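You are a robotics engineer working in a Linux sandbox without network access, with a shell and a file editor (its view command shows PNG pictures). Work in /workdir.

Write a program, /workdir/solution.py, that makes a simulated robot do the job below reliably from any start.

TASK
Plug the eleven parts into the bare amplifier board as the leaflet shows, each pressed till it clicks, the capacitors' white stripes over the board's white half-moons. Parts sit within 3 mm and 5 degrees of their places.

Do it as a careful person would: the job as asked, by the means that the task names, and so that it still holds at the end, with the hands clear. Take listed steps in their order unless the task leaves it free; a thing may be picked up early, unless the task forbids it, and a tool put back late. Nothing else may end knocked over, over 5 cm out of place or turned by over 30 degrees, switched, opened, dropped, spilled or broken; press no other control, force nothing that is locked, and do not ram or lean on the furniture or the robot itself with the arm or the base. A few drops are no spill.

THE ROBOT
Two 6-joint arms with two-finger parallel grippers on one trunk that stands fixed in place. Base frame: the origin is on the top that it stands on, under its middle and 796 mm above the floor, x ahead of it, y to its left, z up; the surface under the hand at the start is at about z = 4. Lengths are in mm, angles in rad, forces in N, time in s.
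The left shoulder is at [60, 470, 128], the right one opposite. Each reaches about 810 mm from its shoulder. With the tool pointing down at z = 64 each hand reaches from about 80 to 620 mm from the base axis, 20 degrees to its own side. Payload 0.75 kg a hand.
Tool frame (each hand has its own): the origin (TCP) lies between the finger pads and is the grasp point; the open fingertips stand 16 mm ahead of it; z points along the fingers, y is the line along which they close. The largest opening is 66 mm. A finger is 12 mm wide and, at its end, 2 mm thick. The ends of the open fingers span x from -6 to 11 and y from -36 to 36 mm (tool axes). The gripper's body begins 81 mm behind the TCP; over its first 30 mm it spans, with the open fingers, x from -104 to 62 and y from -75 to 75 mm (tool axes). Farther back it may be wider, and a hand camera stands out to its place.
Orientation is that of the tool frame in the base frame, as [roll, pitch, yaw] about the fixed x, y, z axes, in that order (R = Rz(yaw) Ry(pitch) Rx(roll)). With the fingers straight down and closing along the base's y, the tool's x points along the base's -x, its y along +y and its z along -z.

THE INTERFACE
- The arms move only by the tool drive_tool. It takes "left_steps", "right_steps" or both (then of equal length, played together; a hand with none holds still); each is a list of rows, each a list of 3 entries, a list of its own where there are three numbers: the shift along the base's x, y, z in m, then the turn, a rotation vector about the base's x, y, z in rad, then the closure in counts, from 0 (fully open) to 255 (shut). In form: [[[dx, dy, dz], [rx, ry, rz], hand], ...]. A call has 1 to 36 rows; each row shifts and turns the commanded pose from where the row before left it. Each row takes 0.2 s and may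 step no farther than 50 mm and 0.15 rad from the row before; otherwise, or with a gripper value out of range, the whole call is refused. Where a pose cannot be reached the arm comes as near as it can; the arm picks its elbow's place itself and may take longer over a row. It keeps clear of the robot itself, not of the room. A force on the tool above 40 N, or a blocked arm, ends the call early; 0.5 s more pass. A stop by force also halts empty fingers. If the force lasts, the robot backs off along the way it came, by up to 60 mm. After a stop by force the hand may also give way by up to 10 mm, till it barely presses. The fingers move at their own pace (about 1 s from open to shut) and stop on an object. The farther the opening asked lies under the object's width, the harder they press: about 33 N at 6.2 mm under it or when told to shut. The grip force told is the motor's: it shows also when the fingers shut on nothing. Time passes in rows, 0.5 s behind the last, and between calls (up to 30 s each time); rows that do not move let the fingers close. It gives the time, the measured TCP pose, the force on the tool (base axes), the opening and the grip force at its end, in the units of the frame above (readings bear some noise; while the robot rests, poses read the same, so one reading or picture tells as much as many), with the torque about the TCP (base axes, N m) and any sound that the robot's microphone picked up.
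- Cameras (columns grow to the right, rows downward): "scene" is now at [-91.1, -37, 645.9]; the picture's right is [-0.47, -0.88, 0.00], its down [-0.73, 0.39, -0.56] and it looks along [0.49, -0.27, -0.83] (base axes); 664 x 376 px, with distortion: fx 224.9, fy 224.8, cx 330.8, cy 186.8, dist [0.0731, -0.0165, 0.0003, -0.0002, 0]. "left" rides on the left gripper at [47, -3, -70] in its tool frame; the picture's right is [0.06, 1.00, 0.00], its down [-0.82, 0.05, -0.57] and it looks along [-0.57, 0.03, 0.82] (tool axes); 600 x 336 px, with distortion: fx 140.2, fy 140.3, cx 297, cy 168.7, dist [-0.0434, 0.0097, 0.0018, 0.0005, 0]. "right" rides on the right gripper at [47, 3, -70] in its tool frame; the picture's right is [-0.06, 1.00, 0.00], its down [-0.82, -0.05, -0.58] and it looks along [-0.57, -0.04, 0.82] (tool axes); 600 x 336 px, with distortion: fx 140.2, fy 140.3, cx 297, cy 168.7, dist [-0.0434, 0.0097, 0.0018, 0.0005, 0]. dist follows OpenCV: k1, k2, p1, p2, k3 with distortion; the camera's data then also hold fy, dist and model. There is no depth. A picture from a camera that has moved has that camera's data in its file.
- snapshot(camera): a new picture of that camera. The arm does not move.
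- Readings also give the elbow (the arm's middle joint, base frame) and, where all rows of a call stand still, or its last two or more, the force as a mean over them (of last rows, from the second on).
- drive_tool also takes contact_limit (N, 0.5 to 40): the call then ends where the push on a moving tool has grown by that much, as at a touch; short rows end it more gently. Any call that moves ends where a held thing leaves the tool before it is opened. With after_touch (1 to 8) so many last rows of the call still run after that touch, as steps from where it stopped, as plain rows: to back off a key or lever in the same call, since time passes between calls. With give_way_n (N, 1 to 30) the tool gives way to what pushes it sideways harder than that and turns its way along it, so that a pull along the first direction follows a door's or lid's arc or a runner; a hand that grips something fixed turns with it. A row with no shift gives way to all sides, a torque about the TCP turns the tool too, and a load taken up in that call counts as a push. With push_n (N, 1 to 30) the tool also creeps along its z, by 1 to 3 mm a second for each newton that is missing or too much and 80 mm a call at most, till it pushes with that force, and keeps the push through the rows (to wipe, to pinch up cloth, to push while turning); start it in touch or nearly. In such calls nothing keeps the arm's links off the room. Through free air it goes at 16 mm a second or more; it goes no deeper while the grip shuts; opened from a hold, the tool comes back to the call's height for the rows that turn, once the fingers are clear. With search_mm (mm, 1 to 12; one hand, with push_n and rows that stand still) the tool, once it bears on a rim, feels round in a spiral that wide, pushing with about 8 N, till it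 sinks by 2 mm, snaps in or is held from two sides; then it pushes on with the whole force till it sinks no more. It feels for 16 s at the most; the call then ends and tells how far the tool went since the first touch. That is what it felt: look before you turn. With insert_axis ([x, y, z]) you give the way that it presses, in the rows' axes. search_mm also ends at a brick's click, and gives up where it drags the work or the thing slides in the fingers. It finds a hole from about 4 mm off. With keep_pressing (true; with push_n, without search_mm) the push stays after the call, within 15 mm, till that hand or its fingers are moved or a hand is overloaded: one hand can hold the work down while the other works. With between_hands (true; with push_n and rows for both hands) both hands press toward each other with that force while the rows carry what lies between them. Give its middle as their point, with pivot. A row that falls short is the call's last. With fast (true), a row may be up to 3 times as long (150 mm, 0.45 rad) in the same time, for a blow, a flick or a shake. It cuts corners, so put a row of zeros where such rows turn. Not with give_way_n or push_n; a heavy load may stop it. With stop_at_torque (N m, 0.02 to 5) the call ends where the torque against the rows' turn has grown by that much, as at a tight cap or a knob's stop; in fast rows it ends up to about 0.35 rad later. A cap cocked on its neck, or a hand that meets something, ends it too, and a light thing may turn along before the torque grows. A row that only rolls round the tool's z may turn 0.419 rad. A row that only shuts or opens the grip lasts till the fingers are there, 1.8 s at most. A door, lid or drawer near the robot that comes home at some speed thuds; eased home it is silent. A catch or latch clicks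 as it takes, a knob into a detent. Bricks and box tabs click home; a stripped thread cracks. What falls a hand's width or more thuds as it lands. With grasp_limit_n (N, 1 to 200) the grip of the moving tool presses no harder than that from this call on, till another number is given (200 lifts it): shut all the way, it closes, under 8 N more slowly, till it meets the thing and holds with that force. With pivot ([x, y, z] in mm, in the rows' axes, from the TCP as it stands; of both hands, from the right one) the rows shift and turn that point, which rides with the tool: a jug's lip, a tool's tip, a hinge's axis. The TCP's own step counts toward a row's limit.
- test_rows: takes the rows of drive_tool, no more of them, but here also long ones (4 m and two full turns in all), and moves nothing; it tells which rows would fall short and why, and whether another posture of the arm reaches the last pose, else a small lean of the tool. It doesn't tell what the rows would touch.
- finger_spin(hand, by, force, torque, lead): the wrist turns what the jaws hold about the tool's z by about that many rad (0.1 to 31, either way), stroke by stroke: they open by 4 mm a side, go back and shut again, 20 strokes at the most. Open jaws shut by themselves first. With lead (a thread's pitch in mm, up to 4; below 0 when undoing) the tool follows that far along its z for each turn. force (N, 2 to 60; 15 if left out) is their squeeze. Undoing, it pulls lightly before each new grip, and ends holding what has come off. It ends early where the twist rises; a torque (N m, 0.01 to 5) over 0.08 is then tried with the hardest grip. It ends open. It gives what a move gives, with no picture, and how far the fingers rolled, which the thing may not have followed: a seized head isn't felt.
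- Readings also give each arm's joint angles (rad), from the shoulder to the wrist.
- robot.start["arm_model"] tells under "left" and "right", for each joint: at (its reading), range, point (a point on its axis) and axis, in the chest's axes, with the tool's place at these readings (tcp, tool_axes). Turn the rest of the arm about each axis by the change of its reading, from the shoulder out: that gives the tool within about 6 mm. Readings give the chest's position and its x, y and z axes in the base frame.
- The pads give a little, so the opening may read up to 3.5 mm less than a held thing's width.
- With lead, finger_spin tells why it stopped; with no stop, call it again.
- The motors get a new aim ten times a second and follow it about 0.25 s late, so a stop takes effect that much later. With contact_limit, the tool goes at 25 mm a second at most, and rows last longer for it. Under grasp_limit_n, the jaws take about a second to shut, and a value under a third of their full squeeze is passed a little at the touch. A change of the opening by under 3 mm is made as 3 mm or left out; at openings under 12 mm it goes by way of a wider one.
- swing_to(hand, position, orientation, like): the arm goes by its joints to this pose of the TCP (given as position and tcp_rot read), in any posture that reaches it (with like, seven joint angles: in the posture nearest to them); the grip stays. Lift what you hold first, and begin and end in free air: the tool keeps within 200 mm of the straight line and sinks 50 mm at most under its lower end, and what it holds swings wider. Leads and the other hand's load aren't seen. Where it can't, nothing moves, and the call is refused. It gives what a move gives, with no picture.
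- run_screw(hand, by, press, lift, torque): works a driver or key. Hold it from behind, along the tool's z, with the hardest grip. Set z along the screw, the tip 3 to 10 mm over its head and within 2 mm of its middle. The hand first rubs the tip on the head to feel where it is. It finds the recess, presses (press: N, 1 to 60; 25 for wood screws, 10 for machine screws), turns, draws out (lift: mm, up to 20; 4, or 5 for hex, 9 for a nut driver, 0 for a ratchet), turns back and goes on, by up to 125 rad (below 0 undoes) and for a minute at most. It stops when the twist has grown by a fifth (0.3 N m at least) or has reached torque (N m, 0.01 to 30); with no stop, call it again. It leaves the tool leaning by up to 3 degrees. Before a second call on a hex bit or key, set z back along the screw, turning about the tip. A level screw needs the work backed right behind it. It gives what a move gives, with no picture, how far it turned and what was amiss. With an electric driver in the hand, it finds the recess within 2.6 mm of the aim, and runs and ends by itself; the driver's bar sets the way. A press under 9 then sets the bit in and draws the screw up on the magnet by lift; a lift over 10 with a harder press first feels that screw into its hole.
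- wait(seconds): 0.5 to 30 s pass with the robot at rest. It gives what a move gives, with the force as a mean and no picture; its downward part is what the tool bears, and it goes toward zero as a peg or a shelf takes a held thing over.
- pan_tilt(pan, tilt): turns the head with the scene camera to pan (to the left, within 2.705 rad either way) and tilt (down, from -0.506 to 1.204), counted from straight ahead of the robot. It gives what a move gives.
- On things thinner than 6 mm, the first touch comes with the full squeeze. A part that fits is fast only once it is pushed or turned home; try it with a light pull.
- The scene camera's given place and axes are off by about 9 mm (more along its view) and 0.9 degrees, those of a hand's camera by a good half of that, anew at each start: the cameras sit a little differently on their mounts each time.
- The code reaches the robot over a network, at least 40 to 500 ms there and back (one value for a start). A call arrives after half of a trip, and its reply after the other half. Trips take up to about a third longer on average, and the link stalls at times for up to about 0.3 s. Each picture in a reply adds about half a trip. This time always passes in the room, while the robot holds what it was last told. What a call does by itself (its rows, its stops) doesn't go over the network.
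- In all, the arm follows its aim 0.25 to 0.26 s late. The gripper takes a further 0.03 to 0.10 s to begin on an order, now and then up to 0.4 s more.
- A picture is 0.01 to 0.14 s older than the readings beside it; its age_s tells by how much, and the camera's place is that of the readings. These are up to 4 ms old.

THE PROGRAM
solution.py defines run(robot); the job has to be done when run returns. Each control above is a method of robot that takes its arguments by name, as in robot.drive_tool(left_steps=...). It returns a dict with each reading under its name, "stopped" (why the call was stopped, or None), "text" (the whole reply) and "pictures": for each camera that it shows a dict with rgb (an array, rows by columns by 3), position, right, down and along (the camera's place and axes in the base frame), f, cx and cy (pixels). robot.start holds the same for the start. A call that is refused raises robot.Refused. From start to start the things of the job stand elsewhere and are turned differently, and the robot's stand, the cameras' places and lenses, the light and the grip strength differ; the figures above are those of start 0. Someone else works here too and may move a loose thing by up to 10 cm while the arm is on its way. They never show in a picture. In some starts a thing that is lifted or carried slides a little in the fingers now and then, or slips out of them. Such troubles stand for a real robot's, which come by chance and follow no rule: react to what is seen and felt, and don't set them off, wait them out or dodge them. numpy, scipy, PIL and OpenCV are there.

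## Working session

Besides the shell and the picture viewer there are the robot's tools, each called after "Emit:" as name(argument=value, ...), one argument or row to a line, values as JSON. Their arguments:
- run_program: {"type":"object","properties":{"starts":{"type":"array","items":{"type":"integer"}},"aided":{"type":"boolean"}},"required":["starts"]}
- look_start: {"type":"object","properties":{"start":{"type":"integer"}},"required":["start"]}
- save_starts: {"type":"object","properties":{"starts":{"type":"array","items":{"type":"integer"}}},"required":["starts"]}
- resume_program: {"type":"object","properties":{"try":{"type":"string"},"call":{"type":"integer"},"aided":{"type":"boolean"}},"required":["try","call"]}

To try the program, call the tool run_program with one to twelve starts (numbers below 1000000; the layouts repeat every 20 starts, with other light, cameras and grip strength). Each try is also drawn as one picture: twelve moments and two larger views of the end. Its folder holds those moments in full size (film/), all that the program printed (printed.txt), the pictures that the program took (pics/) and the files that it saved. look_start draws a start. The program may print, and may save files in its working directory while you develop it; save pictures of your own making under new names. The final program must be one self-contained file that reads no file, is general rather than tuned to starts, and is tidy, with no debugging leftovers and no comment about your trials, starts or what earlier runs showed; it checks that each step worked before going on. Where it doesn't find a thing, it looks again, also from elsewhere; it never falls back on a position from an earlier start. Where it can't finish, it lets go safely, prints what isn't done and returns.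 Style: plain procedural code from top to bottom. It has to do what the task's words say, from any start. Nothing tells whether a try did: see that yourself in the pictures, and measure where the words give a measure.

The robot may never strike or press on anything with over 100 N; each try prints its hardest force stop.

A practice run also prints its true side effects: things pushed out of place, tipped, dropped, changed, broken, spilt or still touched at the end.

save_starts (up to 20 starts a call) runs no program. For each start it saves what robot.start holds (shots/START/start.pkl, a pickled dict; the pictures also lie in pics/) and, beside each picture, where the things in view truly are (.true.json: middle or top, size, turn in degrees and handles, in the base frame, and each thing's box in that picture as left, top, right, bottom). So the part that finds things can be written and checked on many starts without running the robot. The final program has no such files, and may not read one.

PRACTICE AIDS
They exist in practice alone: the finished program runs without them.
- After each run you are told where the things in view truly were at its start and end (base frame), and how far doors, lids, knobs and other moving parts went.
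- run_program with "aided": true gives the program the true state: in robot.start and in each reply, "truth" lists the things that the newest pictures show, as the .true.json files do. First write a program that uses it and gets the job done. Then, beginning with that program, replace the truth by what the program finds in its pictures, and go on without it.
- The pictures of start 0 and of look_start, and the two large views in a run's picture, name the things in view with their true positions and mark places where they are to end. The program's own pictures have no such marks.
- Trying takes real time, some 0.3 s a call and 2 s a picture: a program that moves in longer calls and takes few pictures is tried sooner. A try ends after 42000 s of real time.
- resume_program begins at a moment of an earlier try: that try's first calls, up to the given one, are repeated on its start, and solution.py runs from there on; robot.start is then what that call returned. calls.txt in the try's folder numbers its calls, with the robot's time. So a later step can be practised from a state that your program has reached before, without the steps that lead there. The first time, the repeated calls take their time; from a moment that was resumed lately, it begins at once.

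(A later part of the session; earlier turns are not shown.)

```bash
cd /workdir; cat src/30_see.py
```

```text
# ---------------------------------------------------------------- cameras

CAMERA_MOUNTS = {'left': pose((47.5, -3.1, -70.7), (-0.4899, -0.4615, 1.4593)),
                 'right': pose((47.5, 2.5, -69.2), (-0.4687, -0.4981, 1.5741))}
MOUNT_ERRORS = np.array([3.5, 3.5, 6, 0.008, 0.008, 0.008])


def project(view, points, camera=None):
    """The pixels (column, row) at which a view shows points."""
    camera = view['camera'] if camera is None else camera
    local = (points - camera[:3, 3]) @ camera[:3, :3]
    depth = np.maximum(local[..., 2], 1e-3)
    x, y = local[..., 0] / depth, local[..., 1] / depth
    k1, k2, p1, p2, k3 = view['dist']
    r2 = np.minimum(x * x + y * y, 9 if view['hand'] else 3.5)
    scale = 1 + r2 * (k1 + r2 * (k2 + r2 * k3))
    return np.stack([view['f'] * (x * scale + 2 * p1 * x * y + p2 * (r2 + 2 * x * x)) + view['cx'],
                     view['fy'] * (y * scale + p1 * (r2 + 2 * y * y) + 2 * p2 * x * y) + view['cy']], -1)


def pixel_rays(view):
    """The direction that each pixel of a hand's camera looks in, in the camera's axes."""
    arm = ARM[view['hand']]
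    if 'rays' not in arm:
        rows, columns = np.indices(view['rgb'].shape[:2])
        lens = np.array([[view['f'], 0, view['cx']], [0, view['fy'], view['cy']], [0, 0, 1]])
        flat = cv2.undistortPointsIter(np.stack([columns, rows], -1).reshape(-1, 1, 2).astype(float), lens,
                                       np.array(view['dist']), None, None, (cv2.TERM_CRITERIA_COUNT, 40, 0))
        arm['rays'] = np.dstack([flat.reshape(*rows.shape, 2), np.ones(rows.shape)]).astype(np.float32)
    return arm['rays']


def cover(view, points, camera=None):
    """The pixels that a convex thing covers."""
    camera = view['camera'] if camera is None else camera
    mask = np.zeros(view['rgb'].shape[:2], np.uint8)
    local = apply(inverse(camera), points)
    if local[:, 2].min() > 3:
        ring = points[cv2.convexHull((local[:, :2] / local[:, 2:]).astype(np.float32), returnPoints=False)[:, 0]]
        outline = np.concatenate([np.linspace(a, b, 8) for a, b in zip(ring, np.roll(ring, -1, 0))])
        pixels = np.clip(project(view, outline, camera), -2000, 2000)
        cv2.fillPoly(mask, [np.round(pixels * 8).astype(np.int32)], 1, shift=3)
    return mask > 0


def grown(mask, pixels):
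    return cv2.dilate(mask.astype(np.uint8), disc(pixels)) > 0


def unhidden(view):
    """The pixels of a hand's picture that its own gripper leaves free."""
    hidden = pixel_rays(view)[..., 1] > 1.05
    hidden[[0, -1]] = hidden[:, [0, -1]] = True
    for side in (1, -1):
        sections = [finger_section(section, view['opening'], side) for section in FINGER]
        for near, far in zip(sections, sections[1:]):
            hidden = hidden | cover(view, np.r_[near, far], ARM[view['hand']]['eye'])
        tip = project(view, sections[1][0], ARM[view['hand']]['eye']).astype(int)
        hidden[tip[1]:, slice(tip[0] + 25, None) if side > 0 else slice(0, max(tip[0] - 25, 0))] = True
    return ~grown(hidden, 2)


def place_view(view):
    """Works out where a hand's picture was taken from, by the present calibration."""
    view['tool'] = tool_pose(view['hand'], view['joints'])
    view['camera'] = view['tool'] @ ARM[view['hand']]['eye']
    view['free'] = unhidden(view)
    hue = ARM[view['hand']]['tint']
    view['white'] = hue * np.percentile((view['rgb'][view['free']][::7] / hue).min(1), 85).astype(np.float32)
    return view


def tint(views):
    """The colour cast of a camera, from the brightest pale things in its pictures."""
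    casts = []
    for view in views:
        pixels = view['rgb'][view['free'] & (view['rgb'].max(2) < 253)][::7]
        white = np.median(pixels[pixels.min(1) >= np.percentile(pixels.min(1), 75)], 0)
        casts.append(white / white[1])
    return np.median(casts, 0).astype(np.float32)


def look(name):
    """Takes a picture with a hand's camera or the scene camera."""
    picture = listen(WORLD['robot'].snapshot(camera=name))['pictures'][name]
    view = {key: picture[key] for key in ('rgb', 'f', 'fy', 'cx', 'cy', 'dist')}
    if name in HANDS:
        return place_view(dict(view, hand=name, joints=ARM[name]['joints'].copy(), opening=ARM[name]['opening']))
    axes = Rotation.from_matrix(np.c_[picture['right'], picture['down'], picture['along']])
    return dict(view, hand=None, camera=pose(picture['position'], axes.as_rotvec()),
                free=np.ones(picture['rgb'].shape[:2], bool))


def sample(view, points, image=None):
    """The colours at a grid of points, and which of these points the view shows."""
    pixels = project(view, points).astype(np.float32)
    colours = cv2.remap(view['rgb'] if image is None else image, pixels[..., 0], pixels[..., 1], cv2.INTER_LINEAR)
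    shown = cv2.remap(view['free'].astype(np.uint8), pixels[..., 0], pixels[..., 1], cv2.INTER_NEAREST) > 0
    return colours.astype(np.float32), shown


def plane(frame, xs, ys):
    """A grid of points in the x-y plane of a frame."""
    return apply(frame, corners(xs, ys, [0])).reshape(len(xs), len(ys), 3)


def aimed(hand, point, distance, bearing, drop):
    """The tool's pose with this attitude whose camera has a point so many degrees below the fingertips."""
    sight = apply(bearing @ ARM[hand]['eye'] @ turn('x', drop), [0, 0, distance]) - bearing[:3, 3]
    result = bearing.copy()
    result[:3, 3] = point - sight
    return result


# ---------------------------------------------------------------- where each camera sits on its hand

FINGER_EDGES = (((-22, 5.8, -40), (-2.2, 0.3, 13.8), 20), ((0.5, 0.1, 16), (6.3, 0.1, 16), 5),
                ((8.6, 2.9, 14.2), (14.9, 15.9, -16.4), 14))


def find_edges(image, pixels, normals, reach):
    """Moves pixels along their normals onto the step from dark to bright; tells where the step is clean."""
    offsets = np.arange(-reach - 4, reach + 4.01, 0.25)
    probes = pixels[:, None] + normals[:, None] * offsets[:, None]
    levels = map_coordinates(image, [probes[..., 1], probes[..., 0]], order=1, mode='nearest')
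    steepest = ((levels[:, 8:] - levels[:, :-8]) * (levels[:, :-8] < 110))[:, 12:-12].argmax(1) + 16
    steps = np.take_along_axis(levels, steepest[:, None] + np.arange(-12, 13), 1)
    dark, bright = steps[:, :3].mean(1), steps[:, -3:].mean(1)
    found = offsets[steepest] + 3.125 - (steps - dark[:, None]).sum(1) / np.maximum(bright - dark, 1) / 4
    return pixels + normals * found[:, None], (bright - dark > 60) & (np.diff(steps).min(1) > -2.5)


def calibrate_eye(hand, views):
    """Finds the camera's pose on the hand from the outline of the fingers; tells whether they were seen well."""
    values = np.zeros(6)
    points = np.concatenate([np.linspace(a, b, count) for a, b, count in FINGER_EDGES])
    along = np.concatenate([np.tile(np.subtract(b, a), (count, 1)) for a, b, count in FINGER_EDGES])

    def eye(unknowns):
        return CAMERA_MOUNTS[hand] @ nudge(unknowns * MOUNT_ERRORS)

    def residuals(unknowns):
        return np.concatenate([((project(view, edge, eye(unknowns)) - pixels) * normals).sum(1) / 0.15
                               for view, edge, pixels, normals in found] + [unknowns])

    for reach in (24, 16, 8, 4, 2):
        found = []
        for view, side in itertools.product(views, (1, -1)):
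            edge = (points + [0, view['opening'] / 2, 0]) * [1, side, 1]
            pixels = project(view, edge, eye(values))
            tangents = project(view, edge + along * [1, side, 1] * 1e-3, eye(values)) - pixels
            normals = side * tangents[:, ::-1] * [1, -1] / np.linalg.norm(tangents, axis=1)[:, None]
            pixels, clean = find_edges(view['rgb'].max(2).astype(np.float32), pixels, normals, reach)
            found.append((view, edge[clean], pixels[clean], normals[clean]))
        values = fit(residuals, values, 6)
    ARM[hand]['eye'] = eye(values)
    return np.sum(np.abs(residuals(values)) < 2.5) > 70


# ---------------------------------------------------------------- the board

# The board's frame lies in the middle of its top, with x toward the leaflet and y to the left.
BOARD_TOP = 25.0
BOARD_SIZE = (54.8, 84.5)
# Kind of part, the middle of its place, the distance of its two holes, and the printed outline's size along x and y.
SITES = (('terminal', -36, -20, 15, 14.7, 26.8), ('terminal', -36, -64, 15, 14.7, 26.8),
         ('relay', -36, 62, 13, 18.2, 21.7), ('relay', -36, 22, 13, 18.2, 21.7),
         ('film capacitor', 0, 10, 17.5, 14.7, 26), ('choke', 0, 58, 8, 19.7, 19.7),
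         ('blue capacitor', 0, -46, 7, 19.8, 19.8),
         ('cooler', 36, -66, 11, 24.9, 19.8), ('transformer', 36, 58, 20, 27, 33),
         ('tall capacitor', 36, 10, 10, 24.8, 24.8), ('tall capacitor', 36, -28, 10, 24.8, 24.8))
STRIPED = ('blue capacitor', 'tall capacitor')
PRINT_CELL = 0.2


def board_print():
    """Maps of the board's whiteness, of what is near its print, and of its face; x within 60 and y within 90 mm."""
    xs, ys = np.meshgrid(np.arange(-60, 60.01, PRINT_CELL), np.arange(-90, 90.01, PRINT_CELL), indexing='ij')
    white = np.zeros(xs.shape)

    def inside(distance):
        return np.clip(0.5 - distance / PRINT_CELL, 0, 1)

    for kind, x, y, spacing, depth, width in SITES:
        dx, dy = xs - x, ys - y
        rim = np.hypot(dx, dy) - width / 2 if depth == width else np.maximum(abs(dx) - depth / 2, abs(dy) - width / 2)
        white = np.maximum(white, inside(abs(rim) - 0.35))
        if kind in STRIPED:
            white = np.maximum(white, inside(np.maximum(rim, dy)))
        for radius, level in ((2.9, 0.6), (1.6, -0.15)):
            white += (level - white) * inside(np.hypot(dx, abs(dy) - spacing / 2) - radius)
    face = inside(np.maximum(abs(xs) - BOARD_SIZE[0], abs(ys) - BOARD_SIZE[1]))
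    near = cv2.dilate(1.0 * (white > 0.2), np.ones((33, 33)))
    return cv2.GaussianBlur(np.dstack([white, near, face]).astype(np.float32), (0, 0), 1.2)


BOARD_PRINT = board_print()


def greenness(colours):
    red, green, blue = np.moveaxis(colours, -1, 0)
    return np.clip((green - np.maximum(red, 0.85 * blue)) / (green + 10) * 8 - 1, -1, 1)


def spot_board(view, guess, reach, angles, scales, step):
    """The board's pose near a guess, from its green face; also the picture's scale and the match, up to 1."""
    xs, ys = np.arange(-reach - 70, reach + 70.1, step), np.arange(-reach - 100, reach + 100.1, step)
    colours, shown = sample(view, plane(guess, xs, ys))
    seen = (greenness(colours) * shown).astype(np.float32)
    white = cv2.GaussianBlur(BOARD_PRINT[..., 0], (0, 0), step / PRINT_CELL / 2)
    best = -1e9, guess, 1.0
    for angle, scale in itertools.product(angles, scales):
        grid = plane(turn('z', -angle), np.arange(-70, 70.1, step), np.arange(-100, 100.1, step)) / scale
        face = 1 - 3 * map_coordinates(white, np.moveaxis(grid[..., :2] + (60, 90), -1, 0) / PRINT_CELL, order=1)
        beyond = np.maximum(abs(grid[..., 0]) - BOARD_SIZE[0], abs(grid[..., 1]) - BOARD_SIZE[1])
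        model = np.where(beyond < 0, np.maximum(face, -1), -1.0 * (beyond < 10)).astype(np.float32)
        scores = cv2.matchTemplate(seen, model, cv2.TM_CCORR) / np.sqrt(np.abs(model).sum() * 23000 / step**2)
        _, score, _, (column, row) = cv2.minMaxLoc(scores)
        if score > best[0]:
            best = score, guess @ shift(row * step - reach, column * step - reach) @ turn('z', angle), scale
    return best[1], best[2], best[0]


def pull_of(model, image, mask, blur, hits, flow, bias):
    """What it tells of a camera's pose that a picture should look like a model, where flow() gives the pixels' motion.

    Gives the information matrix, the small move that the picture asks for, and how alike the two are.
    """
    if blur:
        share = cv2.GaussianBlur(mask.astype(np.float32), (0, 0), blur) + 1e-6
        model, image = (cv2.GaussianBlur(layer * mask, (0, 0), blur) / share for layer in (model, image))
    if mask.sum() < 100 or model[mask].std() < 0.05:
        return np.zeros((6, 6)), np.zeros(6), 0.0
    points, slope = hits[mask].astype(float), np.stack(np.gradient(model)[::-1], -1)[mask]
    lighting = [model[mask], np.ones(len(points)), points[:, 0] / 50, points[:, 1] / 80]
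    terms = np.r_[lighting, -(flow(points) * slope).sum(2)]
    weights = np.ones(len(points))
    for _ in range(3):
        normal = (terms * weights) @ terms.T + np.diag([1e-6] * 4 + [1e-3] * 3 + [10] * 3)
        solution = np.linalg.solve(normal, (terms * weights) @ image[mask])
        misfit = image[mask] - solution @ terms
        weights = 1 / (1 + (misfit / (4 * np.median(abs(misfit)) + 0.02)) ** 2)
    gain, moments = max(solution[0], 0.35), np.cov(model[mask], image[mask], aweights=weights**0.5)
    spread = np.linalg.inv(normal)[4:, 4:] * ((3.5 * misfit.std() + 0.01) / gain) ** 2
    information = np.linalg.inv(spread + np.diag([1] * 3 + [1e-4] * 3) * bias**2)
    return information, solution[4:] / gain, moments[0, 1] / np.sqrt(moments[0, 0] * moments[1, 1])


def align_board(view, camera, usable, blurs, spreads):
    """Refines a camera's pose in the board's frame on the print and the edge. Gives it with its covariance, or None.

    The spreads tell how far the board may lie from where that pose has it.
    """
    def hits_of(rays):
        directions = rays @ camera[:3, :3].T.astype(np.float32)
        return (camera[:3, 3] - directions * camera[2, 3] / np.minimum(directions[..., 2:], -1e-3)).astype(np.float32)

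    def flow(points):
        pixels = project(view, points, camera)
        return np.array([(project(view, points, camera @ nudge(step)) - pixels) / step.max() for step in steps])

    colours, start, steps = view['rgb'] / view['white'], camera, np.diag([0.1] * 3 + [1e-3] * 3)
    red, green, blue = np.moveaxis(cv2.GaussianBlur(colours, (0, 0), 1.0), -1, 0)
    plain = ((green > 1.3 * red) | (np.minimum(red, blue) > 0.42)).astype(np.uint8)
    plain = ~grown(cv2.morphologyEx(plain, cv2.MORPH_CLOSE, np.ones((7, 7), np.uint8)) == 0, 2)
    usable = usable & ~grown((np.maximum(red - green, blue - green) > 0.15), 2)
    on_holder = np.all(abs(hits_of(pixel_rays(view))[..., :2]) < (70, 100), -1)
    left, top, width, height = cv2.boundingRect((on_holder & usable).astype(np.uint8))
    if width * height < 900:
        return None
    window = np.s_[top:top + height, left:left + width]
    rays, usable, plain = pixel_rays(view)[window], usable[window], plain[window]
    red, green, _ = np.moveaxis(colours[window], -1, 0)
    for blur in blurs:
        hits = hits_of(rays)
        beyond = (abs(hits[..., :2]) - BOARD_SIZE).max(-1)
        fine = cv2.resize((hits[..., :2] + np.float32([60, 90])) / np.float32(PRINT_CELL), None, fx=3, fy=3)
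        model = cv2.remap(BOARD_PRINT, fine[..., 1], fine[..., 0], cv2.INTER_LINEAR)
        model = cv2.resize(model, (width, height), interpolation=cv2.INTER_AREA)
        whiteness, near, face = np.moveaxis(cv2.GaussianBlur(model, (0, 0), 0.8), -1, 0)
        pulls = [pull_of(whiteness, red, usable & plain & (near > 0.5) & (beyond < -2), blur, hits, flow, 0.05),
                 pull_of(face, 3 * (green - red), usable & (abs(beyond) < 4), blur, hits, flow, 0.3)]
        pulls = [pull for pull in pulls if pull[2] > (0.2 if blur else 0.6)]
        if not pulls:
            return None
        strays = np.array([twist(camera @ nudge(step) @ inverse(camera)) / step.max() / spreads for step in steps])
        normal = strays @ strays.T + sum(information for information, _, _ in pulls)
        strayed = twist(camera @ inverse(start)) / spreads
        asked = sum(information @ move for information, move, _ in pulls) - strays @ strayed
        camera = camera @ nudge(np.linalg.solve(normal, asked))
    return (camera, np.linalg.inv(normal)) if max(pull[2] for pull in pulls) > 0.75 else None


def board_in_view(view, reach, calibrated=True):
    """The camera's pose in the board's frame and its covariance, or None. The board may be off by so much reach."""
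    usable = view['free'] & ~parts_mask(view)
    camera = inverse(WORLD['board']) @ view['camera']
    spreads = np.array([4, 4, 0.8, 0.004, 0.004, 0.04] if calibrated else [30, 30, 30, 0.3, 0.3, 0.3])
    found = align_board(view, camera, usable, (3, 2, 1.5, 1, 0.5, 0, 0), spreads) if reach < 20 else None
    if found is None and reach > 4:
        scales = [1.0] if calibrated else (0.9, 0.95, 1, 1.05, 1.1)
        spotted, scale, _ = spot_board(dict(view, free=usable), WORLD['board'], reach, (-8, -4, 0, 4, 8), scales, 2.0)
        camera = inverse(spotted) @ view['camera']
        camera[:3, 3] /= scale
        found = align_board(view, camera, usable, (4, 3, 2, 2, 1.5, 1, 0.5, 0, 0), spreads)
    return found


# ---------------------------------------------------------------- calibrating the arms on the board

# Yaw, pitch and roll of the hands, from straight down, for the pictures of the board.
CALIBRATION_ATTITUDES = {'right': ((0, -10, 0), (-10, -5, 28), (-40, 8, 0), (-85, -5, -10), (10, -30, -15), (50, 0, 0),
                                   (95, -30, 0), (150, 0, -25)),
                         'left': ((-50, -35, 0), (-10, -10, -30), (25, -5, -35), (-85, -35, 0), (-130, -15, 30),
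                                  (-170, 0, 35))}
BOARD_ERRORS = np.array([15, 15, 1.5, 0.04])


def attitude(yaw, pitch=0.0, roll=0.0):
    return turn('z', yaw) @ turn('y', pitch) @ turn('x', roll) @ DOWN


def solve_arms(sightings, rough):
    """Fits the board's pose and both arms' errors to the pictures of the board."""
    def board(unknowns):
        x, y, z, yaw = unknowns[:4] * BOARD_ERRORS
        return rough @ pose((x, y, z), (0, 0, yaw))

    def errors(unknowns, hand):
        return unknowns[4:].reshape(2, -1)[HANDS.index(hand)] * ARM_ERRORS

    def residuals(unknowns):
        misfits = [unknowns]
        for view, camera, whiten in sightings:
            hand = view['hand']
            expected = tool_pose(hand, view['joints'], errors(unknowns, hand)) @ ARM[hand]['eye']
            misfits.append(whiten @ twist(inverse(board(unknowns) @ camera) @ expected))
        return np.concatenate(misfits)

    values = fit(residuals, np.zeros(4 + 2 * len(ARM_ERRORS)), 4)
    WORLD['board'] = WORLD['bench'] = board(values)
    for hand in HANDS:
        ARM[hand]['errors'] = errors(values, hand)
    return residuals(values)


def standpoint(hand, point, bearing, nearest, drop, room=25.0):
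    """The nearest pose with this attitude from which a hand sees a point, or None."""
    heights, points = widened(height_map(), 10), hand_points(hand)
    for distance in np.arange(nearest, nearest + 260, 15):
        goal = aimed(hand, point, distance, bearing, drop)
        if reachable(joints_for(hand, goal), 0.05) and headroom(heights, goal, points) > room:
            return goal
    return None


def calibrate_hand(hand, sightings, rough):
    """Calibrates one camera on its fingers and one arm on the board. Gives the pictures, or None."""
    views = []
    for x, y in ((190, 130), (160, 60), (170, 220)):
        if travel(hand, shift(x, y * SIDE[hand], 140) @ attitude(0, 35)):
            for opening in (26, WIDEST):
                set_opening(hand, opening)
                views.append(look(hand))
            if calibrate_eye(hand, views[-2:]):
                break
    else:
        return None
    count = 0
    for angles in CALIBRATION_ATTITUDES[hand]:
        goal = standpoint(hand, WORLD['board'][:3, 3], attitude(*angles), 150 if count else 220, 28)
        if goal is None or not travel(hand, goal):
            continue
        views.append(look(hand))
        found = board_in_view(views[-1], 24 if count else 60, False)
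        if found is not None:
            whiten = np.linalg.cholesky(np.linalg.inv(found[1] + np.diag([0.15] * 3 + [0.0008] * 3) ** 2)).T
            sightings.append((views[-1], found[0], whiten))
            solve_arms(sightings, rough)
            count += 1
    return views if count >= 3 else None


def find_board():
    """The board's rough pose from the scene camera, or None."""
    for pan, tilt in ((-0.2, 0.95), (0.3, 0.9), (-0.7, 0.9)):
        read(WORLD['robot'].pan_tilt(pan=pan, tilt=tilt))
        view = look('scene')
        found, _, score = spot_board(view, shift(360, 0, BOARD_TOP), 330, range(-30, 31, 3), [1.0], 3.0)
        if score > 0.5:
            return found
    return None
```

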